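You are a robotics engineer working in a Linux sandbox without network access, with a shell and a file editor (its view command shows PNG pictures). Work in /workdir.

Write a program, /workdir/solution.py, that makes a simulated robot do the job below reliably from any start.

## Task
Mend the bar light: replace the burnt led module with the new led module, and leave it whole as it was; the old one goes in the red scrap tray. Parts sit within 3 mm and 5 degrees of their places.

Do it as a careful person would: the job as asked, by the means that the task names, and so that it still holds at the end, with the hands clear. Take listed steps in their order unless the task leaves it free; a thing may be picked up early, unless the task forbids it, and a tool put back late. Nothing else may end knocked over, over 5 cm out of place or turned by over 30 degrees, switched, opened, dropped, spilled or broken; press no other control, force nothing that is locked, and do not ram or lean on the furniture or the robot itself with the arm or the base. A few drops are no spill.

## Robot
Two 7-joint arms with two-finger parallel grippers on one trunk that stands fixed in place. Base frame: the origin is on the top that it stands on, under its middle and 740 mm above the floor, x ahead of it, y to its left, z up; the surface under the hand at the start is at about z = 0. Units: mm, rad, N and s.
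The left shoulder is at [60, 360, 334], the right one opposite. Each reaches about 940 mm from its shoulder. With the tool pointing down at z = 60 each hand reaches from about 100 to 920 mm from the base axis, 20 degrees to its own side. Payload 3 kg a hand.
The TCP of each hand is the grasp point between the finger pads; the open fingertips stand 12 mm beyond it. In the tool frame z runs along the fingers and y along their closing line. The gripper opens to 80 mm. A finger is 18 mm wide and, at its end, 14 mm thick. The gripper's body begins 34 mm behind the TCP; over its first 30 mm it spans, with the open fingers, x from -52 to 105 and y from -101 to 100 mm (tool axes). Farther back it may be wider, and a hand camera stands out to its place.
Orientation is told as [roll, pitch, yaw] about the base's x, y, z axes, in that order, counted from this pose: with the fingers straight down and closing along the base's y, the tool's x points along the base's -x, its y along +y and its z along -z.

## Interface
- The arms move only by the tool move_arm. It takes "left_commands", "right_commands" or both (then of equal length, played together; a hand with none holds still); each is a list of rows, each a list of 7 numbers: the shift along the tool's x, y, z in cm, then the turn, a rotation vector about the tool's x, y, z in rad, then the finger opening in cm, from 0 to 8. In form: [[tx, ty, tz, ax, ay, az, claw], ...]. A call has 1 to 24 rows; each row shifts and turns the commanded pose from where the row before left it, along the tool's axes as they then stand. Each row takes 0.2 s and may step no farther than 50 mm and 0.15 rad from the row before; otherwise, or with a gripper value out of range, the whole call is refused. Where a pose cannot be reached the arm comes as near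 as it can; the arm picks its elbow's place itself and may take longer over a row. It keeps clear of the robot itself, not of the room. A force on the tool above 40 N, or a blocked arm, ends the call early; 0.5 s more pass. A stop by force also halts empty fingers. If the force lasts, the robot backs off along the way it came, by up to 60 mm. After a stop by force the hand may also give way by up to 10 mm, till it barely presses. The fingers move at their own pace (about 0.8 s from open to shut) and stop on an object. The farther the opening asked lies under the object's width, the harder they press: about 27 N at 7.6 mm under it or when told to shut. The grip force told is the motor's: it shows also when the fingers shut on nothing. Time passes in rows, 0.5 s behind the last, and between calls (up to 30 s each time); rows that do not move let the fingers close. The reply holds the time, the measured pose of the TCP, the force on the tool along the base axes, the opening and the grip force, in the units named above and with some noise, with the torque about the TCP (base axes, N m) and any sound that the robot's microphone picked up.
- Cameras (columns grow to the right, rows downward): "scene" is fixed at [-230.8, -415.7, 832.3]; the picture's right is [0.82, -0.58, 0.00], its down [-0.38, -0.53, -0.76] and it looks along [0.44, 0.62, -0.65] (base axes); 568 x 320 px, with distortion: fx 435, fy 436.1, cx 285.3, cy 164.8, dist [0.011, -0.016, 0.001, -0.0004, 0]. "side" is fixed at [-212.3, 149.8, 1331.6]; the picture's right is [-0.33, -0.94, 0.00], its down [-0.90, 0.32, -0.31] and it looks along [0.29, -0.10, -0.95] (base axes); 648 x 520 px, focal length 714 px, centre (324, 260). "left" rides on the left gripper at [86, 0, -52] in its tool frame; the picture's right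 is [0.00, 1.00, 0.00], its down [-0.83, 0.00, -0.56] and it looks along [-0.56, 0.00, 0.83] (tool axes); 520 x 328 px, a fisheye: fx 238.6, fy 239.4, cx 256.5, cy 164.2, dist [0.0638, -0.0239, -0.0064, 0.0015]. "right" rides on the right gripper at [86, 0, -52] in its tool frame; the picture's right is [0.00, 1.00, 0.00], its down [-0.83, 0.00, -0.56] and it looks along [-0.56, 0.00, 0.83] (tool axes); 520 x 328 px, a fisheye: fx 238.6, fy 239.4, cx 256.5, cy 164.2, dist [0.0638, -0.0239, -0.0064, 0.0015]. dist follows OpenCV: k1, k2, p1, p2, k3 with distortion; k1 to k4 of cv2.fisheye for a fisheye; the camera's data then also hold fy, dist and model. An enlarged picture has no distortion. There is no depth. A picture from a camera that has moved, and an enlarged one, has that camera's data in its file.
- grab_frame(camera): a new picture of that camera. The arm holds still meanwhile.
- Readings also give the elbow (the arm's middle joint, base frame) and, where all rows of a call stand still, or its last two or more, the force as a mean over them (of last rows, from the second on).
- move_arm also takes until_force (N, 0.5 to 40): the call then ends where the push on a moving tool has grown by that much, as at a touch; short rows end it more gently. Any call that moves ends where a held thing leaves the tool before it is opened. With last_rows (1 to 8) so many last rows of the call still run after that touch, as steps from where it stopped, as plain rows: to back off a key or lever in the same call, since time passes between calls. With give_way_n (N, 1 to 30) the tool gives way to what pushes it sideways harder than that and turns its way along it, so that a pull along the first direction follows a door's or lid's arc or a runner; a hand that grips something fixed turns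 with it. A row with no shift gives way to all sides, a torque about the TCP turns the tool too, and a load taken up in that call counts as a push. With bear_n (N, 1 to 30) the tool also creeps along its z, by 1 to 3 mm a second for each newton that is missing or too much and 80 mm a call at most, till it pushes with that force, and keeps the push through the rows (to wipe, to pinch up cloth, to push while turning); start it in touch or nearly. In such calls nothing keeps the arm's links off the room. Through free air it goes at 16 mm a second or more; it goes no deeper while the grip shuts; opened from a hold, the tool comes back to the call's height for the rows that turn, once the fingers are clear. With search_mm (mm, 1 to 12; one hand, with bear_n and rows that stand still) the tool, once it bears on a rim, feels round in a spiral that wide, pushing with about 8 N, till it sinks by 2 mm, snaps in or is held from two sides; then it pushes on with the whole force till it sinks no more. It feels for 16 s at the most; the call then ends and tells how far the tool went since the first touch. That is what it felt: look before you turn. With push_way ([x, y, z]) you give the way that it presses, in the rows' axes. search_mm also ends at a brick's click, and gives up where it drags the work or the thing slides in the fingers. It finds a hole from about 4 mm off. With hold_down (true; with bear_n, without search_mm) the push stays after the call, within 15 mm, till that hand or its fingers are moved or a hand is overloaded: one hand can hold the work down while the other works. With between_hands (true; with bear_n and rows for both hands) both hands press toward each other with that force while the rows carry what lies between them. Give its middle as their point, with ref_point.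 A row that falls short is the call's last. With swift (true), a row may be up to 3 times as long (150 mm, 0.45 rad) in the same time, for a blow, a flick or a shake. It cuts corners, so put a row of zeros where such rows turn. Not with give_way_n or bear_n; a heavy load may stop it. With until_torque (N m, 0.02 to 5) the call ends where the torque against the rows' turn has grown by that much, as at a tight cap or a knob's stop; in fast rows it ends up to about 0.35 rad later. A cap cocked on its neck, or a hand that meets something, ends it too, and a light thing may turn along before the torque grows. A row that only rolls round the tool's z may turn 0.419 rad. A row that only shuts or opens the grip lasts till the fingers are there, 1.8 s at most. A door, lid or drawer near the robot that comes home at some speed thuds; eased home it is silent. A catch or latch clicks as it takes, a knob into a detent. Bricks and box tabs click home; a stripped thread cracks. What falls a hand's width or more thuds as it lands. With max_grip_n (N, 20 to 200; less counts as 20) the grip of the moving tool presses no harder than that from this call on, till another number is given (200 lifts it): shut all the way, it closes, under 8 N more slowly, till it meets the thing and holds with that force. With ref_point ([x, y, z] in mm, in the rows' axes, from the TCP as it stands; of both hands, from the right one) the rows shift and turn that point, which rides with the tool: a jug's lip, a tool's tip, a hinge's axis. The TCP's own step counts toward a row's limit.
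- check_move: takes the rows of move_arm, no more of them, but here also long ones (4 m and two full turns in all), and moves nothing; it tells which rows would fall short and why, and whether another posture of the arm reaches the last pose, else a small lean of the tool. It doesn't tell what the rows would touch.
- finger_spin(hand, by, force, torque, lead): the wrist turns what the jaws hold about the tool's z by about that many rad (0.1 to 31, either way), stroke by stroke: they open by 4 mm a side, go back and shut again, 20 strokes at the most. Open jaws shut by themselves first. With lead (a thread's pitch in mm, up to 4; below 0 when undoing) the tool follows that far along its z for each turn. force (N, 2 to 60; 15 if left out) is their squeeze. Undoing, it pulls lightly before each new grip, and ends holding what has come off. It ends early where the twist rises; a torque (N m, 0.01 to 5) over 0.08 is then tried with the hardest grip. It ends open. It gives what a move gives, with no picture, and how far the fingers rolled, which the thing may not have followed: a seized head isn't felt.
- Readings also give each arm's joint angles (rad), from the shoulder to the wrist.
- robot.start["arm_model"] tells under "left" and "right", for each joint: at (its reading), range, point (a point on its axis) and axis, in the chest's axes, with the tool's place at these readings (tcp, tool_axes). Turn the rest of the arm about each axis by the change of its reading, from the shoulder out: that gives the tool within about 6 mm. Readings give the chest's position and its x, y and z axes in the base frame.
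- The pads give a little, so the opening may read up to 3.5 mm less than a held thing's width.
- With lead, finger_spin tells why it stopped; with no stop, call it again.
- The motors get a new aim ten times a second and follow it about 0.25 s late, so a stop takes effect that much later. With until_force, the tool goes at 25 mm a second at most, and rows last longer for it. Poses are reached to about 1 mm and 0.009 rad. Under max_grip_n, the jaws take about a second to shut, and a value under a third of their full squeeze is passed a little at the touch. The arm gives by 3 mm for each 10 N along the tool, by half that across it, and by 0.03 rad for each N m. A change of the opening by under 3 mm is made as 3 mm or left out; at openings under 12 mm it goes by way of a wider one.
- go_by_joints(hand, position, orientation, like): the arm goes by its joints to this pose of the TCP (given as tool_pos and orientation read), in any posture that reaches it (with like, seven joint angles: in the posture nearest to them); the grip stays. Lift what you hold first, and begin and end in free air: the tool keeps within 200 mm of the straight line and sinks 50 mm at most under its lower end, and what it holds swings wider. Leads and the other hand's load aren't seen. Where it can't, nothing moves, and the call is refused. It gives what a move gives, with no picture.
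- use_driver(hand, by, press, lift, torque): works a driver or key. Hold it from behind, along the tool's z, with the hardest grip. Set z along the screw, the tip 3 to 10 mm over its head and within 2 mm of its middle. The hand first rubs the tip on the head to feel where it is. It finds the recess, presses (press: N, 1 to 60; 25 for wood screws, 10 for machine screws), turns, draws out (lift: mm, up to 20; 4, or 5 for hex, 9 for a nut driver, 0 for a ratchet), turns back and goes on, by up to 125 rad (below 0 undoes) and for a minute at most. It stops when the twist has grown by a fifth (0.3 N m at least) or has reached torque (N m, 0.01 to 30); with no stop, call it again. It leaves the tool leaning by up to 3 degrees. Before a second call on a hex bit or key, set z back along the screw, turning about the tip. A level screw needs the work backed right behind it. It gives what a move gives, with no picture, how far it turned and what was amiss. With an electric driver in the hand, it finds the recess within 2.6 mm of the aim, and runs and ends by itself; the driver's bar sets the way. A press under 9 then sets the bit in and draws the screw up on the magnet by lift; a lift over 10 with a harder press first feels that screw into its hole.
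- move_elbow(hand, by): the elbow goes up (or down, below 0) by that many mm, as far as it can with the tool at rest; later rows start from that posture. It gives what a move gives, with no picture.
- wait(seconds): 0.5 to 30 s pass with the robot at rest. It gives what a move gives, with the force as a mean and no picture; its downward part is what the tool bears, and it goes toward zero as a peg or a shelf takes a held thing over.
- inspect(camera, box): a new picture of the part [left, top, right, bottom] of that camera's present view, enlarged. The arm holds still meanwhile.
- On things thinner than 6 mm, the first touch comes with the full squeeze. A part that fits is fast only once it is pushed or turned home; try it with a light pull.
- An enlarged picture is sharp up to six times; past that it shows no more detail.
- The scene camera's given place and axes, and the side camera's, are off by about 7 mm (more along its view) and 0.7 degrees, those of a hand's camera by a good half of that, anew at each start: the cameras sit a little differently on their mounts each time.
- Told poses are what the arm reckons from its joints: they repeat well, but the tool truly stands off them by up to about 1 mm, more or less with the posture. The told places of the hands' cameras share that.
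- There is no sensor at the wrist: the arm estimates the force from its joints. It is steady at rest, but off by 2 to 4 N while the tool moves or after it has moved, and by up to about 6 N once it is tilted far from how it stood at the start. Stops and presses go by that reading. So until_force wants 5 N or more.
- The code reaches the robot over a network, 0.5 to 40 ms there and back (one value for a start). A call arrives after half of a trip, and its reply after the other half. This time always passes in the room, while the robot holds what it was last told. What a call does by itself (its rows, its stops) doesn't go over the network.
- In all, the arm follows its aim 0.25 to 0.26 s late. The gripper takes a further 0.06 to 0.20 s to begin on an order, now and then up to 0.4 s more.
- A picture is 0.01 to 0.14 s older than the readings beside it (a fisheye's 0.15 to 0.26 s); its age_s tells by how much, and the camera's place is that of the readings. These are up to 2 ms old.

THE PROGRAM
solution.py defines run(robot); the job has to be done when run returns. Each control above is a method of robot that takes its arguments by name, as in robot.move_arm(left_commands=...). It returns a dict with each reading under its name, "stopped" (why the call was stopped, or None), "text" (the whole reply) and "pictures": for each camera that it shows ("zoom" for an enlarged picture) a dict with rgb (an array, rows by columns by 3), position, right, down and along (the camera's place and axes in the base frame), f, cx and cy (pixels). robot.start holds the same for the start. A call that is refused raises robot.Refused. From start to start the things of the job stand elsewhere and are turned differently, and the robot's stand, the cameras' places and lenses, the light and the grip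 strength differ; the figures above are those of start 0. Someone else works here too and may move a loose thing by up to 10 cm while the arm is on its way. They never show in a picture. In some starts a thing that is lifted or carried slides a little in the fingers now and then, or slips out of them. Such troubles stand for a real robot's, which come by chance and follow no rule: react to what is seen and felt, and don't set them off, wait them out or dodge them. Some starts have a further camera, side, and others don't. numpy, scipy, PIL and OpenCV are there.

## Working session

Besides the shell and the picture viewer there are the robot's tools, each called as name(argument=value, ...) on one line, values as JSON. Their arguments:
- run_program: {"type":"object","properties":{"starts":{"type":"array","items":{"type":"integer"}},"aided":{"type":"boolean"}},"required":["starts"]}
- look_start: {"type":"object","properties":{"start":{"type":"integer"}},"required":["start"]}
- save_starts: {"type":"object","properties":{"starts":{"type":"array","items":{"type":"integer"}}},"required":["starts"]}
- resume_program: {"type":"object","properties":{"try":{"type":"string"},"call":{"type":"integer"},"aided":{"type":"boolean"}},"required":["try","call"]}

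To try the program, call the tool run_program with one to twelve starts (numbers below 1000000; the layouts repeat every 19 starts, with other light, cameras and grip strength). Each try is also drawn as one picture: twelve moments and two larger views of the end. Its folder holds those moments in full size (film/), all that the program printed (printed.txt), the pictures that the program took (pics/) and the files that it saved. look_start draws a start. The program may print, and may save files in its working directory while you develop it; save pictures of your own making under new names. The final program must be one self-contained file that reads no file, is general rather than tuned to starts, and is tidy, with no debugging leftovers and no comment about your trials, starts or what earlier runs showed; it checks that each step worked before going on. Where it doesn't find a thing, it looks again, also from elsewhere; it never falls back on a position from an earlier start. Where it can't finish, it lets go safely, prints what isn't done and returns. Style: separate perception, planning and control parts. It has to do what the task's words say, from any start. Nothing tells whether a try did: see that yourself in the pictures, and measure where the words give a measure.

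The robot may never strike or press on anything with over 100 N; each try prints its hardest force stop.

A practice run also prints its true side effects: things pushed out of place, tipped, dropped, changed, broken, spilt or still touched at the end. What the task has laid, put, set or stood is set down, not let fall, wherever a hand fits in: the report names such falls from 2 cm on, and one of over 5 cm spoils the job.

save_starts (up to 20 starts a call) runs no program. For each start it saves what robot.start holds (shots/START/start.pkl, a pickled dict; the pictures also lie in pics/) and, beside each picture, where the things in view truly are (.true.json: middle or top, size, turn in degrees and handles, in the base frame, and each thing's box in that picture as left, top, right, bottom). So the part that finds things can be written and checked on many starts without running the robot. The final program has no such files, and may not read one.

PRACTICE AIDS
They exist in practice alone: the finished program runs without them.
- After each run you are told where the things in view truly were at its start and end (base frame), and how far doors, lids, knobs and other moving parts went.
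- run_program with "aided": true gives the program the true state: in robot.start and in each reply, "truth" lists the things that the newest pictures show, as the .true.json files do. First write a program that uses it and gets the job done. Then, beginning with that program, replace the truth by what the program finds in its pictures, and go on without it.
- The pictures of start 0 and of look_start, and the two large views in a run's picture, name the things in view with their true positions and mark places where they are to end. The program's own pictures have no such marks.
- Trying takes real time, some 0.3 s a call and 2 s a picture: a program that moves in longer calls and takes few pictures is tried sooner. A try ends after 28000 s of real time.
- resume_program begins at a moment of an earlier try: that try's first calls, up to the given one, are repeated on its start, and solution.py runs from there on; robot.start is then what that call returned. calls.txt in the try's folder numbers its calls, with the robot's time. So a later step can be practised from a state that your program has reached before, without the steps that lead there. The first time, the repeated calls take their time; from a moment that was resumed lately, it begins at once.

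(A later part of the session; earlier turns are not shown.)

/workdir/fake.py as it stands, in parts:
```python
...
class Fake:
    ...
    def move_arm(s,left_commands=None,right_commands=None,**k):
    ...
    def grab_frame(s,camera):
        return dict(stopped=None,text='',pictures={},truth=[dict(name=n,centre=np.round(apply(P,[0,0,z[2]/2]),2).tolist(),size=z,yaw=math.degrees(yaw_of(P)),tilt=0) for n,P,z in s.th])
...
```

```bash
cd /workdir; for s in 1 15; do echo == $s; grep -n "check" runs/016_start$s/log.txt | cut -c1-420 | head -8; done; echo; sed -n '/pick .*right.*end clip/,$p' runs/016_start10/log.txt | cut -c1-330 | head -40
```

```text
== 1
131:121 check place/approach/go/route/can_follow 'left hand would fall short: row 2, 3, 4 (row 2: the arm would meet the other arm; short by 10.0 mm and 0.052 rad; no clear posture reaches the last pose from here; it does with the tool turned by [-0.262, 0.0, 0.0] rad about the base axes)'
132:122 check place/approach/go/route/can_follow 'left hand would fall short: row 3, 4 (row 3: the arm would meet the other arm; short by 3.0 mm and 0.052 rad; no clear posture reaches the last pose from here; it does with the tool turned by [-0.262, 0.0, 0.0] rad about the base axes)'
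133:123 check place/approach/go/route/can_follow 'left hand would fall short: row 3, 4 (row 3: the arm would meet the other arm; short by 3.0 mm and 0.052 rad; no clear posture reaches the last pose from here; it does with the tool turned by [-0.262, 0.0, 0.0] rad about the base axes)'
157:143 check place/approach/go/route/can_follow 'left hand would fall short: row 2, 3 (row 2: the arm would meet the other arm; short by 48.0 mm and 0.157 rad; no clear posture reaches the last pose from here; it does with the tool turned by [-0.262, 0.0, 0.035] rad about the base axes)'
158:144 check place/approach/go/route/can_follow 'left hand would fall short: row 2 (row 2: the arm would meet the other arm; short by 55.0 mm and 0.0 rad; no clear posture reaches the last pose from here; it does with the tool turned by [-0.262, 0.0, 0.035] rad about the base axes)'
159:145 check place/approach/go/route/can_follow 'left hand would fall short: row 2, 3 (row 2: the arm would meet the other arm; short by 41.0 mm and 0.0 rad; no clear posture reaches the last pose from here; it does with the tool turned by [-0.227, -0.122, 0.035] rad about the base axes)'
160:146 check place/approach/go/route/can_follow 'left hand would fall short: row 4, 5 (row 4: the arm would meet the other arm; short by 30.0 mm and 0.0 rad; no clear posture reaches the last pose from here; it does with the tool turned by [-0.227, -0.122, 0.035] rad about the base axes)'
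161:147 check place/approach/go/route/can_follow 'left hand would fall short: row 2, 3 (row 2: the arm would meet the other arm; short by 53.0 mm and 0.436 rad; no clear posture reaches the last pose from here; it does with the tool turned by [-0.244, -0.07, 0.017] rad about the base axes)'
== 15
96:92 check place/approach/go/route/can_follow "right hand would fall short: row 2 (row 2: the arm would meet the robot's body; short by 94.0 mm and 0.768 rad; no clear posture reaches the last pose from here; it does with the tool turned by [-0.227, 0.14, -0.035] rad about the base axes)"
97:93 check place/approach/go/route/can_follow "right hand would fall short: row 2, 3 (row 2: the arm would meet the robot's body; short by 89.0 mm and 0.838 rad; no clear posture reaches the last pose from here; it does with the tool turned by [-0.227, 0.14, -0.035] rad about the base axes)"
98:94 check place/approach/go/route/can_follow "right hand would fall short: row 2, 3 (row 2: the arm would meet the robot's body; short by 89.0 mm and 0.838 rad; no clear posture reaches the last pose from here; it does with the tool turned by [-0.227, 0.14, -0.035] rad about the base axes)"
99:95 check place/approach/go/route/can_follow 'right hand would fall short: row 1, 2, 3 (row 1: the arm would meet the other arm; short by 22.0 mm and 0.244 rad; another posture of the arm reaches the last pose)'
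100:96 check place/approach/go/route/can_follow 'right hand would fall short: row 4 (row 4: the arm would meet the other arm; short by 193.0 mm and 0.541 rad; another posture of the arm reaches the last pose)'
101:97 check place/approach/go/route/can_follow 'right hand would fall short: row 1, 2 (row 1: the arm would meet the other arm; short by 107.0 mm and 1.257 rad; another posture of the arm reaches the last pose)'
102:98 check place/approach/go/route/can_follow 'right hand would fall short: row 1, 2 (row 1: the arm would meet the other arm; short by 35.0 mm and 0.768 rad; another posture of the arm reaches the last pose)'
103:99 check place/approach/go/route/can_follow 'right hand would fall short: row 2 (row 2: the arm would meet the other arm; short by 143.0 mm and 0.908 rad; another posture of the arm reaches the last pose)'

== pick ['right', 'end clip', 'g0/0.0/0.0']
67 t=77.4 move_arm left pick/grip/engage/park/go/follow pos=[323.4, 611.1, 360.5] o=[-0.003, 0.003, 0.511] F=[-1.1, 0.2, -0.3] open=59.8   
68 t=78.8 move_arm left pick/grip/engage/park/go/follow pos=[298.4, 760.6, 400.9] o=[-0.001, 0.004, 0.799] F=[-1.5, -0.1, 0.7] open=59.8   
69 t=80.3 move_arm right pick/grip/follow pos=[301.1, -759.8, 401.1] o=[-0.002, -0.002, -0.798] F=[0.6, 1.1, 0.6] open=79.9   
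70 t=81.4 move_arm right pick/grip/set_claw pos=[300.4, -761.0, 400.8] o=[-0.002, -0.002, -0.798] F=[1.0, 1.8, -0.5] open=59.8   
72 t=86.8 move_arm right pick/grip/go/follow pos=[207.8, 89.3, 101.6] o=[-0.007, 0.002, 1.295] F=[-1.5, 0.7, -0.5] open=59.8   
73 t=87.9 move_arm right pick/grip/go/follow pos=[182.4, 111.6, 84.2] o=[-0.004, -0.002, 1.295] F=[-1.2, 2.0, 1.1] open=59.8   
74 t=87.9 grab_frame right pick/grip/sight/look pos=None o=None F=None open=None   
      bar light [154.0, 13.0, 26.0] -106.0 0; led modul [97.0, 228.0, 17.0] -53.0 0; glare fra [154.0, 13.0, 25.0] -106.0 0; opal diff [154.0, 13.0, 36.0] -106.0 0; end clip [182.0, 112.0, 52.0] -106.0 0; end clip [115.0, -145.0, 8.0] -105.0 0; module re [97.0, 228.0, 6.0] 37.0 0; red scrap [230.0, -240.0, 15.0] -90.0 0
75 t=88.9 move_arm right pick/grip/follow pos=[182.2, 111.4, 80.5] o=[-0.004, -0.002, 1.295] F=[0.7, 3.2, 0.1] open=59.8   
76 t=91.6 move_arm right pick/grip/lower pos=[181.5, 112.2, 59.6] o=[0.002, 0.002, 1.29] F=[0.0, 2.3, -0.1] open=59.8   
77 t=93.3 move_arm right pick/grip/close/set_claw pos=[181.6, 112.2, 59.5] o=[0.003, 0.002, 1.288] F=[0.0, 2.3, 0.2] open=43.9   
78 t=94.2 move_arm right pick/grip/close/set_claw pos=[181.6, 112.2, 59.5] o=[0.003, 0.002, 1.29] F=[0.1, 2.3, 0.0] open=43.5   
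79 t=95.5 move_arm right pick/unsnap/follow pos=[181.6, 112.1, 59.5] o=[0.003, 0.003, 1.285] F=[0.5, 3.0, -3.5] open=43.5   
80 t=96.8 move_arm right pick/unsnap/follow pos=[181.4, 112.0, 59.5] o=[0.004, 0.002, 1.286] F=[-0.8, 2.1, -2.3] open=43.5   
81 t=98.1 move_arm right pick/unsnap/follow pos=[182.1, 111.7, 59.7] o=[0.002, 0.004, 1.283] F=[-1.1, 2.6, -3.3] open=43.5   
82 t=99.4 move_arm right pick/follow pos=[181.9, 111.8, 73.7] o=[0.003, -0.007, 1.291] F=[0.3, 0.0, -6.6] open=43.9   
83 t=100.8 move_arm right pick/follow pos=[182.0, 111.5, 84.5] o=[0.005, 0.002, 1.292] F=[0.1, 1.1, -7.0] open=43.9   
84 t=100.8 grab_frame right pick/look pos=None o=None F=None open=None   
      bar light [156.0, 15.0, 39.0] -106.0 6; led modul [97.0, 228.0, 17.0] -53.0 0; glare fra [156.0, 15.0, 38.0] -105.0 6; opal diff [156.0, 15.0, 49.0] -106.0 6; end clip [182.0, 111.0, 76.0] -106.0 6; end clip [115.0, -145.0, 8.0] -105.0 0; module re [97.0, 228.0, 6.0] 37.0 0; red scrap [230.0, -240.0, 15.0] -90.0 0
== place ['right', 'aside', 'g0/0.0/0.0']
86 t=103.2 move_arm right place/approach/go/follow pos=[282.2, 183.2, 59.7] o=[-0.004, -0.005, 1.312] F=[-0.5, 1.5, 0.0] open=43.5 stopped in row 9 (right hand): the force on the tool passed its limit at 43 N (the readings are from after the stop); the commanded pose is now the measured one  
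== place ['right', 'aside', 'g0/0.0/0.0']
88 t=104.4 move_arm right place/approach/go/follow pos=[282.0, 183.0, 59.7] o=[-0.005, -0.009, 1.312] F=[-1.6, 1.0, -0.2] open=43.5 stopped in row 3 (right hand): the force on the tool passed its limit at 45 N (the readings are from after the stop); the commanded pose is now the measured one  
== place ['right', 'aside', 'g0/0.0/0.0']
90 t=105.6 move_arm right place/approach/go/follow pos=[282.3, 183.1, 59.7] o=[-0.002, -0.009, 1.313] F=[-0.3, 3.0, -1.6] open=43.5 stopped in row 3 (right hand): the force on the tool passed its limit at 46 N (the readings are from after the stop); the commanded pose is now the measured one  
== place ['right', 'aside', 'g0/0.0/0.0']
92 t=106.8 move_arm right place/approach/go/follow pos=[282.0, 183.0, 59.7] o=[-0.002, -0.007, 1.313] F=[-1.1, 0.7, -0.8] open=43.5 stopped in row 3 (right hand): the force on the tool passed its limit at 43 N (the readings are from after the stop); the commanded pose is now the measured one  
== place ['right', 'aside', 'g0/0.0/0.0']
94 t=108.0 move_arm right place/approach/go/follow pos=[281.7, 182.8, 59.7] o=[-0.003, -0.011, 1.314] F=[-0.5, 2.4, -2.8] open=43.5 stopped in row 3 (right hand): the force on the tool passed its limit at 46 N (the readings are from after the stop); the commanded pose is now the measured one  
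95 t=109.1 move_arm right recover/follow pos=[281.6, 182.4, 84.8] o=[-0.002, -0.023, 1.314] F=[1.1, 1.8, -6.0] open=43.9   
== pick ['right', 'cover', 'g10/3.1/0.0']
96 t=110.3 move_arm right pick/grip/follow pos=[281.5, 182.6, 84.8] o=[-0.002, -0.021, 1.314] F=[0.9, 1.8, -5.5] open=43.5   
97 t=111.2 move_arm right pick/grip/set_claw pos=[281.8, 183.1, 84.6] o=[0.002, -0.01, 1.312] F=[0.3, 0.9, -0.8] open=59.8  ['heard: pop'] 
99 t=114.2 move_arm right pick/grip/go/follow pos=[156.9, 22.4, 68.4] o=[0.0, 0.003, 1.295] F=[-0.7, 1.8, 0.1] open=59.8   
100 t=114.2 grab_frame right pick/grip/sight/look pos=None o=None F=None open=None   
      bar light [258.0, 87.0, 26.0] -104.0 0; led modul [97.0, 228.0, 17.0] -53.0 0; glare fra [258.0, 87.0, 25.0] -104.0 0; opal diff [257.0, 86.0, 36.0] -104.0 0; end clip [279.0, 175.0, 57.0] -114.0 20; end clip [115.0, -145.0, 8.0] -105.0 0; module re [97.0, 228.0, 6.0] 37.0 0; red scrap [230.0, -240.0, 15.0] -90.0 0
101 t=115.3 move_arm right recover/follow pos=[156.9, 22.9, 93.5] o=[0.0, 0.003, 1.293] F=[-0.9, 1.6, -0.6] open=59.8   
== pick ['right', 'cover', 'g10/3.1/0.0']
103 t=117.9 move_arm right pick/grip/go/follow pos=[260.5, 96.4, 67.3] o=[0.002, 0.002, 1.323] F=[-0.6, 2.3, 0.1] open=59.8   
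```

View /workdir/runs/016_start10/film.png

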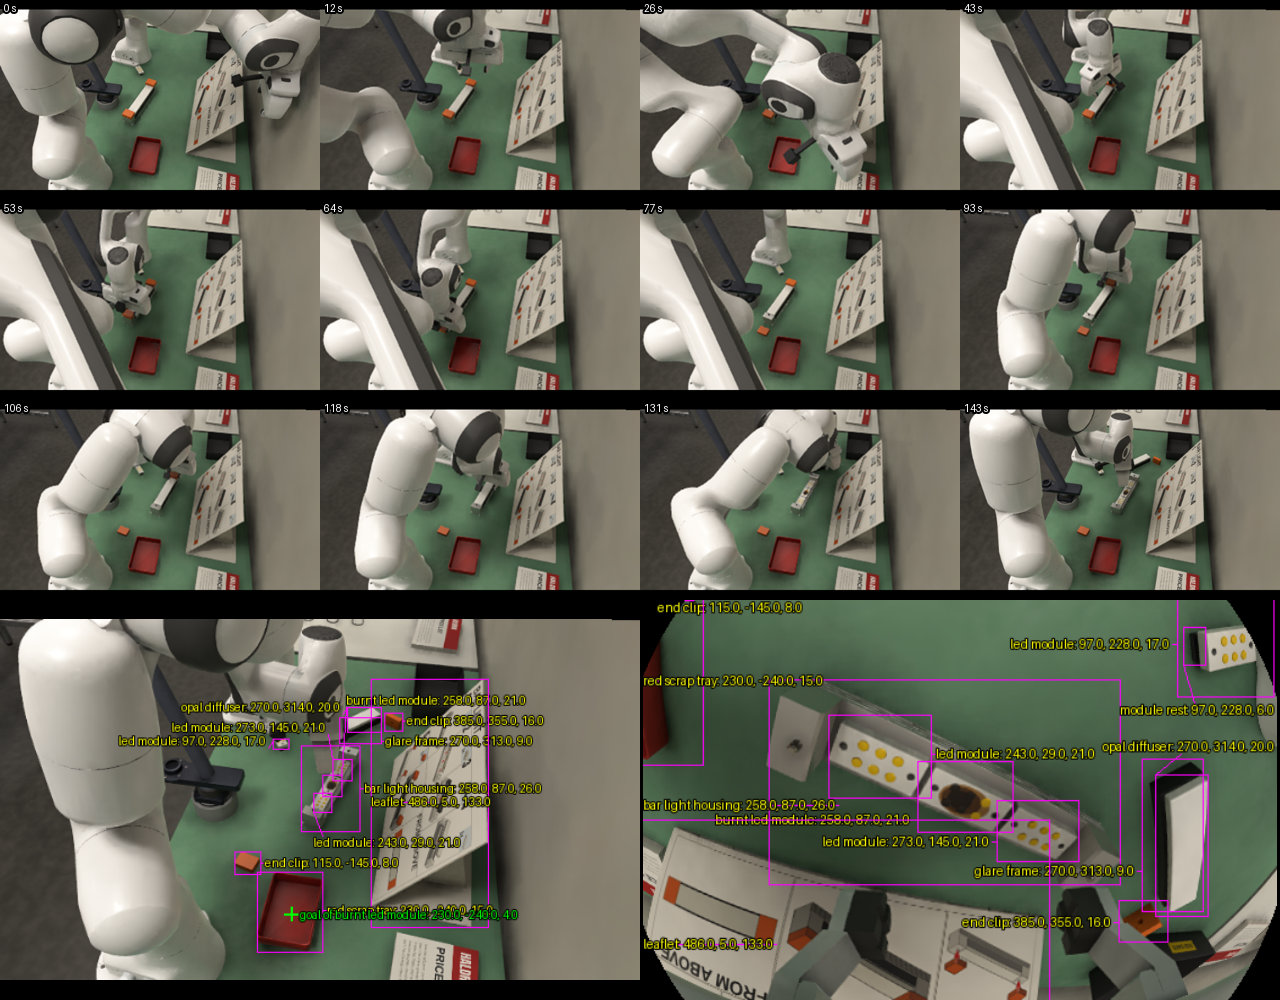

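```bash
cd /workdir && for r in 013_start0 013_start5 016_start1 016_start3 016_start9 016_start15 016_start16; do echo == $r; grep -E "unsnap|pop" runs/$r/log.txt | cut -c1-200; done; sed -n '/== pick .*right.*end clip/,$p' runs/016_start10/log.txt | head -0; grep -E "unsnap|pop" runs/016_start10/log.txt | head -1; sed -n 76,82p runs/016_start10/calls.txt | cut -c1-300
```

```text
== 013_start0
54 t=68.7 move_arm left pick/unsnap/follow pos=[270.7, -36.1, 59.4] o=[-0.002, -0.002, -1.278] F=[0.7, -0.2, 0.3] open=43.7  ['heard: pop'] 
82 t=108.3 move_arm right pick/unsnap/follow pos=[210.7, 160.4, 59.8] o=[-0.002, -0.002, 1.869] F=[-1.0, 1.0, 0.1] open=43.7  ['heard: pop'] 
== 013_start5
54 t=69.4 move_arm left pick/unsnap/follow pos=[222.3, -162.4, 59.8] o=[0.0, 0.004, -1.449] F=[0.3, 0.4, -0.2] open=43.7  ['heard: pop'] 
76 t=98.5 move_arm left pick/unsnap/follow pos=[196.8, 42.6, 60.0] o=[-0.002, 0.0, -1.454] F=[1.1, -0.4, -1.2] open=43.7  ['heard: pop'] 
== 016_start1
53 t=62.7 move_arm left pick/unsnap/follow pos=[232.3, -180.8, 58.7] o=[0.002, 0.005, -0.787] F=[2.3, -2.7, 0.3] open=43.7  ['heard: pop'] 
74 t=90.2 move_arm left pick/unsnap/follow pos=[86.3, -35.0, 59.1] o=[0.002, 0.001, 2.356] F=[1.8, 0.2, -0.7] open=43.7  ['heard: pop'] 
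== 016_start3
64 t=78.8 move_arm left pick/unsnap/follow pos=[126.8, -192.9, 60.4] o=[0.002, -0.117, -1.658] F=[1.4, 1.1, -0.8] open=43.7  ['heard: pop'] 
84 t=102.5 move_arm left pick/unsnap/follow pos=[143.6, 12.1, 59.6] o=[-0.005, -0.002, -1.658] F=[0.5, 0.4, -0.2] open=43.7  ['heard: pop'] 
== 016_start9
68 t=87.5 move_arm right pick/unsnap/follow pos=[142.9, 22.2, 59.9] o=[0.002, 0.0, 1.478] F=[0.4, 1.5, -1.0] open=43.6  ['heard: pop'] 
88 t=110.7 move_arm right pick/unsnap/follow pos=[160.7, 227.3, 61.4] o=[-0.002, -0.2, 1.48] F=[-0.7, 1.4, -0.2] open=43.6  ['heard: pop'] 
== 016_start15
68 t=89.5 move_arm right pick/unsnap/follow pos=[138.8, 19.0, 60.6] o=[0.0, -0.002, 1.376] F=[0.9, 0.3, 0.7] open=43.7  ['heard: pop'] 
88 t=112.9 move_arm right pick/unsnap/follow pos=[177.8, 222.3, 60.0] o=[0.003, -0.203, 1.377] F=[0.9, -0.2, -0.7] open=43.7  ['heard: pop'] 
== 016_start16
53 t=61.7 move_arm left pick/unsnap/follow pos=[182.3, 23.4, 59.8] o=[0.0, -0.003, -1.117] F=[1.4, 0.0, 1.2] open=43.7  ['heard: pop'] 
79 t=98.8 move_arm right pick/unsnap/follow pos=[92.2, 208.4, 60.4] o=[-0.002, -0.197, 2.028] F=[0.8, -0.9, -0.3] open=43.7  ['heard: pop'] 
53 t=59.8 move_arm left pick/unsnap/follow pos=[125.2, -86.2, 59.4] o=[-0.003, -0.002, -1.846] F=[-1.2, 0.1, 0.8] open=43.9  ['heard: pop'] 
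76 91.6 s move_arm
77 93.3 s move_arm
78 94.2 s move_arm
79 95.5 s move_arm
80 96.8 s move_arm
81 98.1 s move_arm
82 99.4 s move_arm
```

```bash
cd /workdir && sed -n '/== pick .*cover/,$p' runs/016_start16/log.txt | cut -c1-300 | head -36; echo; sed -n '/^18[89] /,/^21[0] /p' runs/016_start3/log.txt | cut -c1-330
```

```text
== pick ['right', 'cover', 'g10/3.1/0.0']
93 t=117.2 move_arm right pick/grip/go/follow pos=[132.8, 124.7, 68.0] o=[-0.002, -0.004, 2.023] F=[1.2, 0.6, -0.7] open=59.7   
94 t=117.2 grab_frame right pick/grip/sight/look pos=None o=None F=None open=None   
      bar light [137.0, 116.0, 26.0] -64.0 0; led modul [210.0, 294.0, 17.0] -65.0 0; glare fra [137.0, 116.0, 25.0] -64.0 0; opal diff [137.0, 116.0, 36.0] -64.0 0; end clip [54.0, 132.0, 8.0] -150.0 0; end clip [162.0, -72.0, 8.0] -60.0 0; module re [210.0, 294.0, 6.0] 25.0 0; red scrap [230.0, -1
95 t=118.2 move_arm right pick/grip/follow pos=[132.5, 125.1, 63.7] o=[-0.002, -0.004, 2.023] F=[0.7, -1.5, -1.2] open=59.7   
96 t=122.1 move_arm right pick/grip/lower pos=[132.4, 124.8, 32.1] o=[-0.002, -0.004, 2.023] F=[1.5, -0.2, -1.3] open=59.7   
97 t=123.8 move_arm right pick/grip/close/set_claw pos=[132.4, 124.9, 32.0] o=[0.0, -0.004, 2.023] F=[1.5, -0.2, -1.6] open=43.7   
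98 t=124.7 move_arm right pick/grip/close/set_claw pos=[132.4, 124.9, 32.0] o=[-0.002, -0.005, 2.023] F=[1.6, 0.1, -1.3] open=43.5   
99 t=126.0 move_arm right pick/follow pos=[132.5, 124.5, 45.7] o=[-0.002, -0.004, 2.023] F=[0.9, -0.2, -1.9] open=43.5   
100 t=127.7 move_arm right pick/follow pos=[132.7, 125.2, 80.7] o=[0.0, -0.005, 2.023] F=[0.5, -0.8, -3.0] open=43.5   
101 t=127.7 grab_frame right pick/look pos=None o=None F=None open=None   
      bar light [137.0, 116.0, 26.0] -64.0 0; led modul [210.0, 294.0, 17.0] -65.0 0; glare fra [137.0, 116.0, 74.0] -64.0 0; opal diff [137.0, 116.0, 85.0] -64.0 0; end clip [54.0, 132.0, 8.0] -150.0 0; end clip [162.0, -72.0, 8.0] -60.0 0; module re [210.0, 294.0, 6.0] 25.0 0; red scrap [230.0, -1
== place ['right', 'aside', 'g10/3.1/0.0']
103 t=133.9 move_arm right place/approach/go/follow pos=[334.9, -223.8, 41.0] o=[0.003, 0.009, 0.52] F=[2.4, 0.9, 6.5] open=43.5   
104 t=133.9 grab_frame right place/approach/look pos=None o=None F=None open=None   
      bar light [137.0, 116.0, 26.0] -64.0 0; led modul [210.0, 294.0, 17.0] -65.0 0; glare fra [325.0, -229.0, 35.0] -150.0 5; opal diff [326.0, -228.0, 46.0] -150.0 5; end clip [54.0, 132.0, 8.0] -150.0 0; end clip [162.0, -72.0, 8.0] -60.0 0; red scrap [230.0, -190.0, 15.0] -90.0 0
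106 t=135.8 move_arm right place/approach/go/follow pos=[362.4, -270.8, 41.2] o=[-0.002, -0.002, 0.522] F=[0.7, -1.3, -2.2] open=43.5   
107 t=138.7 move_arm right place/set_down/lower pos=[363.7, -270.7, 25.6] o=[0.0, -0.009, 0.522] F=[0.4, -0.3, -2.0] open=43.5 stopped in row 12 (right hand): the force on the tool changed by as much as was asked; the commanded pose now lies on the row's line, as far along as the tool got  
108 t=140.0 move_arm right place/set_down/follow pos=[362.6, -270.8, 45.1] o=[-0.003, 0.0, 0.524] F=[1.1, 0.4, -2.9] open=43.5   
== place ['right', 'aside', 'g10/3.1/0.0']
110 t=142.0 move_arm right place/approach/go/follow pos=[335.7, -222.3, 39.4] o=[0.003, 0.007, 0.524] F=[2.4, 1.2, 5.9] open=43.5   
111 t=142.0 grab_frame right place/approach/look pos=None o=None F=None open=None   
      bar light [137.0, 116.0, 26.0] -64.0 0; led modul [210.0, 294.0, 17.0] -65.0 0; glare fra [326.0, -227.0, 34.0] -150.0 6; opal diff [327.0, -227.0, 45.0] -150.0 6; end clip [54.0, 132.0, 8.0] -150.0 0; end clip [162.0, -72.0, 8.0] -60.0 0; red scrap [230.0, -190.0, 15.0] -90.0 0
113 t=143.8 move_arm right place/approach/go/follow pos=[363.4, -270.3, 39.7] o=[-0.002, -0.002, 0.525] F=[0.7, 0.4, -3.0] open=43.5   
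114 t=146.7 move_arm right place/set_down/lower pos=[364.3, -270.8, 24.9] o=[-0.002, -0.009, 0.524] F=[1.4, -0.8, -2.9] open=43.5 stopped in row 12 (right hand): the force on the tool changed by as much as was asked; the commanded pose now lies on the row's line, as far along as the tool got  
115 t=148.0 move_arm right place/set_down/follow pos=[363.5, -270.7, 44.6] o=[-0.002, -0.005, 0.523] F=[0.4, -1.1, -2.2] open=43.5   
== place ['right', 'aside', 'g10/3.1/0.0']
117 t=149.9 move_arm right place/approach/go/follow pos=[336.1, -222.5, 39.4] o=[0.005, 0.005, 0.522] F=[1.3, 0.3, 5.3] open=43.5   
118 t=149.9 grab_frame right place/approach/look pos=None o=None F=None open=None   
      bar light [137.0, 116.0, 26.0] -64.0 0; led modul [210.0, 294.0, 17.0] -65.0 0; glare fra [327.0, -228.0, 35.0] -150.0 5; opal diff [328.0, -227.0, 46.0] -150.0 5; end clip [54.0, 132.0, 8.0] -150.0 0; end clip [162.0, -72.0, 8.0] -60.0 0; red scrap [230.0, -190.0, 15.0] -90.0 0
120 t=151.8 move_arm right place/approach/go/follow pos=[363.6, -270.5, 38.3] o=[0.0, -0.005, 0.523] F=[1.3, -1.3, -1.7] open=43.5   
121 t=154.4 move_arm right place/set_down/lower pos=[363.5, -270.3, 24.3] o=[-0.005, -0.012, 0.524] F=[1.5, 1.1, -2.7] open=43.5 stopped in row 11 (right hand): the force on the tool changed by as much as was asked; the commanded pose now lies on the row's line, as far along as the tool got  
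122 t=155.7 move_arm right place/set_down/follow pos=[362.9, -271.1, 43.9] o=[-0.002, 0.0, 0.522] F=[1.0, 0.2, -4.0] open=43.5   
== place ['right', 'aside', 'g10/3.1/0.0']
124 t=158.3 move_arm right place/approach/go/follow pos=[376.9, -268.5, 37.8] o=[0.0, 0.003, 0.002] F=[0.9, -0.1, 0.3] open=43.5   
125 t=158.3 grab_frame right place/approach/look pos=None o=None F=None open=None   

188 t=246.3 move_arm left place/let_go/release/set_claw pos=[134.1, -101.3, 30.4] o=[0.0, -0.002, -1.665] F=[1.6, 0.7, 0.4] open=59.5   
189 t=248.4 move_arm left place/let_go/follow pos=[134.0, -100.9, 67.3] o=[0.0, -0.002, -1.665] F=[0.0, 0.8, 1.0] open=59.5   
190 t=248.4 grab_frame left place/confirm/look pos=None o=None F=None open=None   
      bar light [135.0, -90.0, 26.0] -95.0 0; led modul [140.0, -30.0, 21.0] -95.0 0; led modul [135.0, -90.0, 21.0] 85.0 0; led modul [130.0, -150.0, 21.0] -95.0 0; glare fra [136.0, -91.0, 25.0] -95.0 0; opal diff [135.0, -91.0, 36.0] -95.0 0; end clip [234.0, 96.0, 8.0] -90.0 0; end clip [282.0, -168.0, 8.0] -90.0 0; burnt le
== pick ['left', 'end clip', 'g0/0.0/-0.12']
192 t=251.1 move_arm left pick/grip/go/follow pos=[281.8, -167.8, 39.5] o=[0.004, -0.121, -1.571] F=[0.9, 0.2, -0.6] open=59.5   
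193 t=251.1 grab_frame left pick/grip/sight/look pos=None o=None F=None open=None   
      bar light [135.0, -90.0, 26.0] -95.0 0; led modul [140.0, -30.0, 21.0] -95.0 0; led modul [135.0, -90.0, 21.0] 85.0 0; led modul [130.0, -150.0, 21.0] -95.0 0; glare fra [136.0, -91.0, 25.0] -95.0 0; opal diff [135.0, -91.0, 36.0] -95.0 0; end clip [234.0, 96.0, 8.0] -90.0 0; end clip [282.0, -168.0, 8.0] -90.0 0; burnt le
194 t=252.1 move_arm left pick/grip/follow pos=[281.9, -167.9, 35.6] o=[0.004, -0.119, -1.571] F=[1.4, 0.2, -0.8] open=59.5   
195 t=254.8 move_arm left pick/grip/lower pos=[281.9, -168.4, 14.3] o=[-0.004, -0.119, -1.571] F=[-0.5, 1.2, 1.5] open=59.5   
196 t=257.1 move_arm left pick/grip/close/set_claw pos=[281.9, -168.5, 14.2] o=[-0.004, -0.119, -1.571] F=[-0.4, 1.1, 1.4] open=43.7   
197 t=258.0 move_arm left pick/grip/close/set_claw pos=[281.8, -168.4, 14.5] o=[-0.004, -0.119, -1.571] F=[0.4, 0.0, 0.2] open=43.7   
198 t=259.3 move_arm left pick/follow pos=[281.3, -168.3, 29.0] o=[-0.004, -0.119, -1.571] F=[-1.2, -0.1, 0.8] open=44.2   
199 t=259.8 move_arm left pick/follow pos=[281.6, -168.1, 30.1] o=[-0.004, -0.119, -1.571] F=[-1.4, 0.2, 0.5] open=5.5 stopped in row 1 (left hand): the held thing left the tool; the commanded pose is now the measured one  
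200 t=261.4 move_arm left recover/release/set_claw pos=[281.6, -168.0, 30.0] o=[-0.004, -0.119, -1.571] F=[-1.5, 0.2, 0.5] open=59.8   
== hunt ['end clip']
202 t=263.4 move_arm left recover/hunt/go/follow pos=[281.0, -130.3, 170.1] o=[-0.005, -0.002, -1.573] F=[2.0, -1.5, 1.2] open=59.8   
203 t=263.4 grab_frame left recover/hunt/look pos=None o=None F=None open=None   
      bar light [135.0, -90.0, 26.0] -95.0 0; led modul [140.0, -30.0, 21.0] -95.0 0; led modul [135.0, -90.0, 21.0] 85.0 0; led modul [130.0, -150.0, 21.0] -95.0 0; glare fra [136.0, -91.0, 25.0] -95.0 0; opal diff [135.0, -91.0, 36.0] -95.0 0; end clip [234.0, 96.0, 8.0] -90.0 0; end clip [281.0, -168.0, 8.0] -90.0 0; burnt le
== pick ['left', 'end clip', 'g0/0.0/-0.12']
205 t=265.2 move_arm left pick/grip/go/follow pos=[280.9, -167.7, 40.1] o=[-0.002, -0.117, -1.573] F=[-0.3, 1.2, 0.8] open=59.8   
206 t=265.2 grab_frame left pick/grip/sight/look pos=None o=None F=None open=None   
      bar light [135.0, -90.0, 26.0] -95.0 0; led modul [140.0, -30.0, 21.0] -95.0 0; led modul [135.0, -90.0, 21.0] 85.0 0; led modul [130.0, -150.0, 21.0] -95.0 0; glare fra [136.0, -91.0, 25.0] -95.0 0; opal diff [135.0, -91.0, 36.0] -95.0 0; end clip [234.0, 96.0, 8.0] -90.0 0; end clip [281.0, -168.0, 8.0] -90.0 0; burnt le
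207 t=266.2 move_arm left pick/grip/follow pos=[280.7, -168.3, 35.7] o=[-0.003, -0.117, -1.573] F=[0.2, 0.5, 1.0] open=59.8   
208 t=268.9 move_arm left pick/grip/lower pos=[281.0, -168.6, 15.2] o=[-0.003, -0.117, -1.573] F=[0.9, 2.1, 0.2] open=59.8   
209 t=271.0 move_arm left pick/grip/close/set_claw pos=[281.0, -168.7, 15.3] o=[-0.003, -0.117, -1.573] F=[0.9, 2.1, 0.2] open=43.7   
210 t=271.9 move_arm left pick/grip/close/set_claw pos=[281.0, -168.7, 15.3] o=[-0.003, -0.117, -1.573] F=[1.0, 2.0, 0.3] open=43.7   
```

```bash
cd /workdir
cat > solution.py <<'E'
import numpy as np
def run(robot):
    def mv(tag,rows,**k):
        r=robot.move_arm(right_commands=[list(map(float,x))+[0.0] for x in rows],**k)
        h=[l for l in r['text'].splitlines() if l.startswith('heard')]
        print(tag,r['right_tool_pos'],r['right_orientation'],'F',r['right_ft_force'],'T',r['right_torque'],h,(r['stopped'] or '')[:30])
        return any('pop' in x for x in h)
    def tr():
        t=robot.grab_frame(camera='right')['truth']
        print([(x['name'][:8],x['centre'],x['yaw'],x['tilt']) for x in t if 'housing' in x['name'] or 'clip' in x['name']])
    Z=[0]*6
    print(list(robot.start))
    mv('still',[Z,Z])
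    for a in (0.02,0.05):
        if mv(f'yaw+{a}',[[0,0,0,0,0,a],Z,Z]): return tr()
        if mv(f'yaw-{a}',[[0,0,0,0,0,-2*a],Z,Z]): return tr()
        mv('back',[[0,0,0,0,0,a],Z])
    tr()
    mv('press',[[0,0,.3,0,0,0],[0,0,.3,0,0,0],Z,Z])
    for a in (0.02,0.05):
        if mv(f'yaw+{a}',[[0,0,0,0,0,a],Z,Z]): return tr()
        if mv(f'yaw-{a}',[[0,0,0,0,0,-2*a],Z,Z]): return tr()
        mv('back',[[0,0,0,0,0,a],Z])
    tr()
    for a in (0.02,0.05):
        if mv(f'roll+{a}',[[0,0,0,a,0,0],Z,Z],ref_point=[0,0,58]): return tr()
        if mv(f'roll-{a}',[[0,0,0,-2*a,0,0],Z,Z],ref_point=[0,0,58]): return tr()
        mv('back',[[0,0,0,a,0,0],Z],ref_point=[0,0,58])
    tr()
    for a in (0.02,0.05):
        if mv(f'pitch+{a}',[[0,0,0,0,a,0],Z,Z]): return tr()
        if mv(f'pitch-{a}',[[0,0,0,0,-2*a,0],Z,Z]): return tr()
        mv('back',[[0,0,0,0,a,0],Z])
    tr()
E
```

```text
(no output)
```

resume_program(try="016_start10", call=78, aided=true)

```text
start 10: the program ran to its end; ended at 121 s after 30 calls; force stops 1, the hardest at 40 N; side effects: bl clip0 is still touched; picture: runs/017_start10/film.png
truly, at the start (base frame, mm): bar light housing middle [154.0, 13.0, 26.0], turned -106.0 degrees; led module middle [97.0, 228.0, 17.0], turned -53.0 degrees; glare frame middle [154.0, 13.0, 25.0], turned -106.0 degrees; opal diffuser middle [154.0, 13.0, 36.0], turned -106.0 degrees; end clip middle [182.0, 112.0, 52.0], turned -106.0 degrees; end clip middle [126.0, -86.0, 52.0], turned -106.0 degrees; scrap top [230.0, -240.0, 4.0], turned -90.0 degrees; leaflet middle [486.0, 5.0, 133.0], turned -92.0 degrees; black antistatic tote middle [500.0, 490.0, 28.0], turned -91.0 degrees; price list book middle [500.0, -360.0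, 8.0], turned -94.0 degrees
truly, at the end (base frame, mm): bar light housing middle [155.0, 15.0, 27.0], turned -105.0 degrees; led module middle [97.0, 228.0, 17.0], turned -53.0 degrees; glare frame middle [155.0, 15.0, 26.0], turned -105.0 degrees; opal diffuser middle [154.0, 15.0, 37.0], turned -105.0 degrees; end clip middle [181.0, 115.0, 53.0], turned -105.0 degrees; end clip middle [115.0, -145.0, 8.0], turned -105.0 degrees; scrap top [230.0, -240.0, 4.0], turned -90.0 degrees; module rest middle [97.0, 228.0, 6.0], turned 37.0 degrees; leaflet middle [486.0, 5.0, 133.0], turned -92.0 degrees; red scrap tray middle [230.0, -240.0, 15.0], turned -90.0 degrees
] [0.0, -0.002, 1.299] F [0.8, 1.3, 0.4] T [-0.19, 0.12, 0.42] [] 
[('bar ligh', [156.0, 12.0, 26.0], -105.0, 0), ('end clip', [182.0, 112.0, 52.0], -105.0, 0), ('end clip', [115.0, -145.0, 8.0], -105.0, 0)]
press [182.0, 112.0, 59.8] [0.0, -0.002, 1.299] F [-0.7, -4.5, 17.9] T [-0.29, 0.18, 0.35] [] 
yaw+0.02 [182.0, 112.5, 59.8] [0.0, -0.002, 1.285] F [-1.7, -2.5, 17.8] T [-0.36, 0.24, 0.48] [] 
yaw-0.02 [182.2, 112.6, 59.8] [0.0, -0.002, 1.3] F [-1.9, -0.1, 16.3] T [-0.47, 0.26, -0.25] [] 
back [182.2, 112.6, 59.8] [0.0, -0.002, 1.298] F [-2.0, -0.7, 17.1] T [-0.46, 0.26, 0.25] [] 
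yaw+0.05 [181.9, 113.2, 59.6] [0.0, -0.004, 1.255] F [-1.2, 1.6, 15.3] T [-0.49, 0.15, 0.21] [] 
yaw-0.05 [182.7, 113.5, 59.6] [0.0, -0.003, 1.326] F [-0.3, 4.2, 13.9] T [-0.51, 0.28, -0.42] [] 
back [182.5, 113.7, 59.6] [0.0, -0.003, 1.304] F [-0.6, 3.8, 15.0] T [-0.48, -0.13, 0.47] [] 
[('bar ligh', [156.0, 14.0, 26.0], -105.0, 0), ('end clip', [183.0, 113.0, 52.0], -105.0, 0), ('end clip', [115.0, -145.0, 8.0], -105.0, 0)]
roll+0.02 [182.0, 113.9, 59.6] [-0.007, -0.003, 1.3] F [0.2, -1.3, 16.8] T [-0.2, 0.43, 0.25] [] 
roll-0.02 [182.8, 113.7, 59.9] [0.007, -0.003, 1.3] F [-1.7, 1.8, 14.6] T [-0.53, -0.17, 0.09] [] 
back [182.4, 113.7, 59.7] [0.0, -0.003, 1.299] F [-0.5, 3.0, 13.7] T [-0.57, -0.01, 0.17] [] 
roll+0.05 [180.3, 114.3, 60.4] [-0.037, -0.004, 1.299] F [2.6, -1.1, 19.3] T [-0.16, 0.48, 0.34] [] 
roll-0.05 [182.3, 113.3, 59.4] [-0.002, -0.002, 1.297] F [-0.7, 1.1, 0.5] T [-0.47, -0.01, 0.21] [] stopped in row 2 (right hand):
back [179.4, 114.2, 60.5] [-0.045, -0.002, 1.3] F [-1.7, -0.7, 2.9] T [-0.08, 0.29, -0.08] [] 
[('bar ligh', [154.0, 14.0, 27.0], -105.0, 2), ('end clip', [180.0, 114.0, 53.0], -105.0, 2), ('end clip', [115.0, -145.0, 8.0], -105.0, 0)]
pitch+0.02 [179.3, 114.4, 60.5] [-0.046, 0.004, 1.3] F [-0.2, -2.4, 3.0] T [0.26, 0.42, 0.01] [] 
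pitch-0.02 [179.4, 114.3, 60.5] [-0.044, -0.01, 1.3] F [1.0, 1.5, 4.5] T [-0.57, 0.35, -0.06] [] 
back [179.5, 114.3, 60.5] [-0.042, -0.007, 1.3] F [0.6, -0.1, 5.0] T [-0.19, 0.31, 0.04] [] 
pitch+0.05 [179.6, 115.4, 60.5] [-0.038, 0.03, 1.302] F [0.8, 3.0, 1.5] T [0.27, 0.31, 0.02] [] 
pitch-0.05 [180.2, 114.7, 60.5] [-0.038, -0.044, 1.302] F [0.4, 1.6, 3.8] T [-0.51, 0.46, 0.15] [] 
back [180.0, 115.0, 60.5] [-0.04, -0.016, 1.299] F [-0.2, 1.9, 3.1] T [0.26, 0.26, 0.1] [] 
[('bar ligh', [155.0, 15.0, 27.0], -105.0, 2), ('end clip', [181.0, 115.0, 53.0], -105.0, 2), ('end clip', [115.0, -145.0, 8.0], -105.0, 0)]
```

```bash
cd /workdir && for r in 004_start0 005_start0 006_start5 007_start7 008_start5 009_start5 010_start7 011_start0 012_start0; do echo "== $r"; grep -B3 -A1 -E "pop" runs/$r/printed.txt | cut -c1-190 | head -24; done; head -12 runs/017_start10/printed.txt | cut -c1-400
```

```text
== 004_start0
go t 6.9 right [211.0, 159.0, 58.2] [-0.002, -0.004, 1.871] F [0.9, -0.2, -1.1] T [0.07, 0.13, 0.17] o 63.9 0.1 stop None [] []
grip t 8.5 right [211.1, 159.1, 58.3] [-0.002, -0.004, 1.873] F [0.7, -0.4, -0.7] T [0.05, 0.13, 0.16] o 43.7 27.7 stop None [] []
go t 10.0 right [210.7, 160.5, 68.4] [0.0, -0.004, 1.871] F [1.2, 0.4, -7.4] T [0.08, 0.19, -0.11] o 43.9 26.8 stop None [] []
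go t 11.3 right [210.9, 160.6, 125.0] [0.0, 0.003, 1.873] F [-1.7, -0.9, 0.0] T [-0.02, -0.08, -0.1] o 43.7 26.7 stop None ['heard: pop'] []
go t 14.6 right [218.5, -130.1, 105.1] [0.002, 0.007, 1.866] F [0.6, 2.3, -1.1] T [-0.19, 0.06, 0.11] o 43.7 26.9 stop None [] []
--
go t 19.6 right [220.6, -130.8, 103.5] [0.003, -0.002, 1.869] F [0.4, 0.2, -1.0] T [-0.02, -0.13, -0.02] o 59.7 0.0 stop None [] []
go t 20.7 right [271.3, -36.7, 108.2] [0.007, 0.004, 1.869] F [-1.9, 0.1, 0.2] T [-0.18, -0.25, -0.09] o 63.8 0.1 stop None [] []
go t 22.2 right [272.2, -36.2, 58.1] [-0.007, 0.002, 1.869] F [-1.5, 2.1, 0.1] T [-0.09, -0.11, 0.23] o 63.8 0.2 stop None [] []
grip t 23.8 right [272.2, -36.3, 58.0] [-0.007, 0.001, 1.878] F [-1.1, 1.7, 0.6] T [-0.09, -0.12, 0.25] o 43.5 26.6 stop None ['heard: pop'] []
go t 25.5 right [271.9, -36.4, 70.1] [-0.002, -0.005, 1.869] F [-1.9, 0.4, -1.3] T [-0.06, -0.13, -0.03] o 43.5 26.8 stop None [] []
== 005_start0
up t 19.8 right [210.8, 160.1, 62.5] [0.0, -0.007, 1.871] F [-0.4, -0.9, -5.9] T [0.21, 0.07, 0.06] o 43.9 16.2 stop None [] []
up t 20.9 right [210.9, 160.1, 63.9] [0.0, -0.007, 1.871] F [-0.8, -0.8, -5.4] T [0.14, 0.13, 0.07] o 43.9 16.3 stop None [] []
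up t 22.1 right [210.0, 160.4, 64.5] [0.0, -0.007, 1.873] F [-0.1, -0.6, -5.4] T [0.13, 0.09, 0.12] o 43.9 15.8 stop None [] []
up t 23.9 right [209.8, 160.7, 65.8] [-0.002, -0.004, 1.871] F [0.2, 0.1, 0.3] T [-0.05, 0.05, 0.1] o 43.9 16.1 stop None ['heard: pop'] []
up t 25.1 right [210.0, 160.5, 66.8] [-0.002, -0.004, 1.871] F [0.1, -0.2, 0.2] T [-0.02, -0.01, 0.06] o 43.9 16.3 stop None [] []
--
go t 54.7 right [273.0, -36.8, 100.8] [-0.002, -0.004, 1.872] F [-0.7, 1.4, -0.7] T [-0.23, -0.05, 0.03] o 59.8 0.0 stop None [] []
go t 56.0 right [271.5, -36.6, 57.5] [0.002, 0.005, 1.875] F [-1.8, 0.9, -1.1] T [-0.14, -0.05, 0.14] o 59.8 0.0 stop None [] []
go t 57.0 right [271.7, -36.3, 58.7] [0.002, 0.005, 1.875] F [-1.4, 1.0, -1.4] T [-0.16, -0.14, 0.14] o 59.8 0.1 stop None [] []
grip t 58.4 right [271.8, -36.4, 58.5] [0.002, 0.005, 1.869] F [-1.9, 1.6, -0.9] T [-0.15, -0.23, 0.11] o 43.7 26.9 stop None ['heard: pop'] []
up t 59.5 right [271.6, -36.3, 59.7] [0.002, 0.005, 1.869] F [-2.2, 0.8, 1.3] T [-0.02, -0.07, 0.19] o 43.7 26.9 stop None [] []
== 006_start5
grip t 12.6 left [221.7, -163.3, 58.3] [0.001, -0.002, -1.447] F [0.5, 0.0, -1.4] T [0.05, 0.14, -0.05] o 43.9 17.1 stop None [] []
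grip t 13.8 left [221.7, -163.3, 58.3] [0.001, -0.002, -1.447] F [0.6, -0.2, -1.5] T [0.06, 0.14, -0.04] o 43.7 27.7 stop None [] []
seat t 15.9 left [221.7, -163.3, 58.3] [0.003, -0.002, -1.447] F [0.4, -0.1, -1.4] T [0.04, 0.1, -0.07] o 43.7 28.4 stop None [] []
yaw t 17.0 left [221.8, -163.3, 58.2] [0.004, -0.002, -1.456] F [0.6, -0.2, -1.8] T [0.03, 0.14, -0.06] o 43.7 28.2 stop None ['heard: pop'] []
        [('bar ligh', [209.0, -60.0, 26.0], -83.0, 0), ('end clip', [197.0, 42.0, 52.0], -83.0, 0), ('end clip', [222.0, -163.0, 52.0], -84.0, 0)]
--
grip t 81.2 left [196.3, 41.9, 58.0] [-0.002, 0.007, -1.452] F [-0.3, -0.5, -0.4] T [0.13, 0.06, 0.0] o 43.9 17.3 stop None [] []
grip t 82.4 left [196.3, 41.9, 58.0] [-0.003, 0.007, -1.452] F [0.6, -1.2, -1.4] T [0.11, 0.05, 0.0] o 43.7 27.2 stop None [] []
seat t 84.5 left [196.3, 41.8, 58.0] [-0.002, 0.007, -1.452] F [0.2, -1.3, -1.3] T [0.1, 0.03, 0.01] o 43.7 27.4 stop None [] []
yaw t 85.6 left [196.3, 41.9, 57.9] [-0.002, 0.007, -1.46] F [-0.3, -1.3, -1.1] T [0.21, 0.06, -0.02] o 43.7 27.8 stop None ['heard: pop'] []
        [('bar ligh', [209.0, -61.0, 26.0], -83.0, 0), ('end clip', [197.0, 41.0, 52.0], -84.0, 0), ('end clip', [221.0, -163.0, 52.0], -83.0, 0)]
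--
roll t 90.0 left [196.7, 41.9, 58.0] [-0.008, 0.003, -1.452] F [0.1, -1.0, -1.1] T [0.28, -0.02, -0.04] o 43.7 27.8 stop None [] []
roll t 91.1 left [196.6, 41.7, 58.3] [-0.021, 0.004, -1.449] F [-0.1, -0.9, -0.6] T [0.24, -0.11, -0.07] o 43.7 27.6 stop None [] []
roll t 92.2 left [196.5, 42.0, 58.7] [-0.037, 0.004, -1.445] F [0.0, 1.8, -2.6] T [0.14, -0.1, 0.0] o 43.7 27.7 stop None [] []
roll t 93.3 left [196.5, 41.9, 59.7] [-0.055, 0.004, -1.45] F [-1.3, -0.5, -1.2] T [0.09, -0.06, -0.1] o 43.7 27.6 stop None ['heard: pop'] []
        [('bar ligh', [209.0, -61.0, 26.0], -83.0, 0), ('end clip', [196.0, 41.0, 54.0], -83.0, 3), ('end clip', [221.0, -163.0, 52.0], -83.0, 0)]
--
seat t 117.0 left [196.5, 41.5, 58.4] [0.0, 0.003, -1.449] F [0.6, -1.7, -4.1] T [0.05, 0.04, -0.03] o 43.7 27.8 stop None [] []
side t 118.1 left [197.3, 41.9, 58.2] [0.0, 0.004, -1.452] F [0.5, -1.7, -5.1] T [0.04, 0.03, -0.16] o 43.7 28.0 stop None [] []
side t 119.2 left [198.6, 41.9, 58.5] [0.0, 0.005, -1.456] F [-0.6, -0.2, -4.4] T [0.13, 0.04, -0.22] o 43.7 27.9 stop None [] []
side t 121.1 left [199.5, 41.7, 59.2] [0.0, 0.007, -1.449] F [-0.2, 0.1, 3.2] T [0.17, -0.02, -0.08] o 43.7 27.7 stop None ['heard: pop'] []
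        [('bar ligh', [211.0, -61.0, 26.0], -84.0, 0), ('end clip', [200.0, 41.0, 53.0], -83.0, 0), ('end clip', [222.0, -163.0, 52.0], -84.0, 0)]
== 007_start7
== 008_start5
fine2 t 12.3 left [221.4, -162.8, 57.8] [0.003, -0.002, -1.451] F [0.4, -1.1, -0.6] T [0.18, 0.04, -0.05] o 60.1 0.0 stop None [] []
grip t 14.1 left [221.4, -162.8, 57.8] [0.003, -0.002, -1.451] F [0.3, -1.1, -0.3] T [0.2, 0.02, -0.06] o 43.9 16.5 stop None [] []
grip t 15.3 left [221.4, -162.8, 57.8] [0.003, -0.002, -1.451] F [0.4, -1.2, -0.4] T [0.21, 0.03, -0.05] o 43.7 27.3 stop None [] []
twist t 16.8 left [221.7, -163.1, 59.5] [0.003, -0.002, -1.449] F [0.9, 0.3, -1.1] T [-0.01, 0.16, -0.09] o 43.7 27.5 stop None ['heard: pop'] []
go t 18.5 left [221.7, -162.3, 69.9] [0.003, -0.002, -1.449] F [0.4, 0.3, -1.1] T [0.1, 0.15, -0.08] o 43.7 27.6 stop None [] []
--
fine2 t 32.0 left [196.3, 42.0, 58.4] [-0.005, 0.0, -1.452] F [0.3, -0.2, -0.9] T [0.14, 0.04, 0.04] o 59.6 0.1 stop None [] []
grip t 33.9 left [196.2, 41.3, 58.2] [-0.007, -0.001, -1.45] F [1.5, -2.9, -1.1] T [0.11, 0.13, 0.03] o 43.9 17.1 stop None [] []
grip t 35.1 left [196.9, 41.9, 58.3] [-0.007, -0.002, -1.452] F [-1.4, -2.1, -1.6] T [0.15, 0.15, -0.06] o 43.7 27.9 stop None [] []
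twist t 36.6 left [196.9, 42.0, 59.8] [-0.002, 0.0, -1.448] F [-0.7, 0.2, -1.3] T [0.0, -0.04, -0.16] o 43.7 27.6 stop None ['heard: pop'] []
go t 38.3 left [196.7, 41.8, 69.4] [-0.002, 0.0, -1.448] F [1.3, 0.4, -1.5] T [0.14, 0.18, -0.15] o 43.7 27.3 stop None [] []
== 009_start5
== 010_start7
== 011_start0
== 012_start0
['stopped', 'text', 't', 'left_tool_pos', 'left_orientation', 'left_ft_force', 'left_mean force', 'left_torque', 'left_opening', 'left_grasp_force', 'left_joint angles', 'left_elbow', 'right_tool_pos', 'right_orientation', 'right_ft_force', 'right_mean force', 'right_torque', 'right_opening', 'right_grasp_force', 'right_joint angles', 'right_elbow', "right joints allow a turn about the tool's z of
still [181.9, 112.3, 59.8] [0.003, 0.002, 1.288] F [0.3, 2.2, 0.2] T [-0.37, 0.23, 0.17] [] 
yaw+0.02 [182.0, 112.3, 59.8] [0.003, 0.002, 1.279] F [1.6, 2.4, -0.3] T [-0.29, 0.31, 0.52] [] 
yaw-0.02 [181.7, 112.3, 59.8] [0.004, 0.002, 1.298] F [-0.8, 2.4, 0.4] T [-0.42, 0.2, -0.02] [] 
back [181.7, 112.3, 59.8] [0.003, 0.0, 1.295] F [0.3, 2.4, 0.3] T [-0.4, 0.2, 0.43] [] 
yaw+0.05 [182.2, 112.0, 59.8] [0.001, 0.0, 1.246] F [-0.8, 3.1, -0.4] T [-0.4, 0.01, 0.37] [] 
yaw-0.05 [181.8, 112.0, 59.8] [0.0, -0.002, 1.334] F [-0.7, 0.9, 0.6] T [-0.12, 0.22, -0.11] [] 
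back [182.0, 112.0, 59.8] [0.0, -0.002, 1.299] F [0.8, 1.3, 0.4] T [-0.19, 0.12, 0.42] [] 
[('bar ligh', [156.0, 12.0, 26.0], -105.0, 0), ('end clip', [182.0, 112.0, 52.0], -105.0, 0), ('end clip', [115.0, -145.0, 8.0], -105.0, 0)]
press [182.0, 112.0, 59.8] [0.0, -0.002, 1.299] F [-0.7, -4.5, 17.9] T [-0.29, 0.18, 0.35] [] 
yaw+0.02 [182.0, 112.5, 59.8] [0.0, -0.002, 1.285] F [-1.7, -2.5, 17.8] T [-0.36, 0.24, 0.48] [] 
yaw-0.02 [182.2, 112.6, 59.8] [0.0, -0.002, 1.3] F [-1.9, -0.1, 16.3] T [-0.47, 0.26, -0.25] [] 
```

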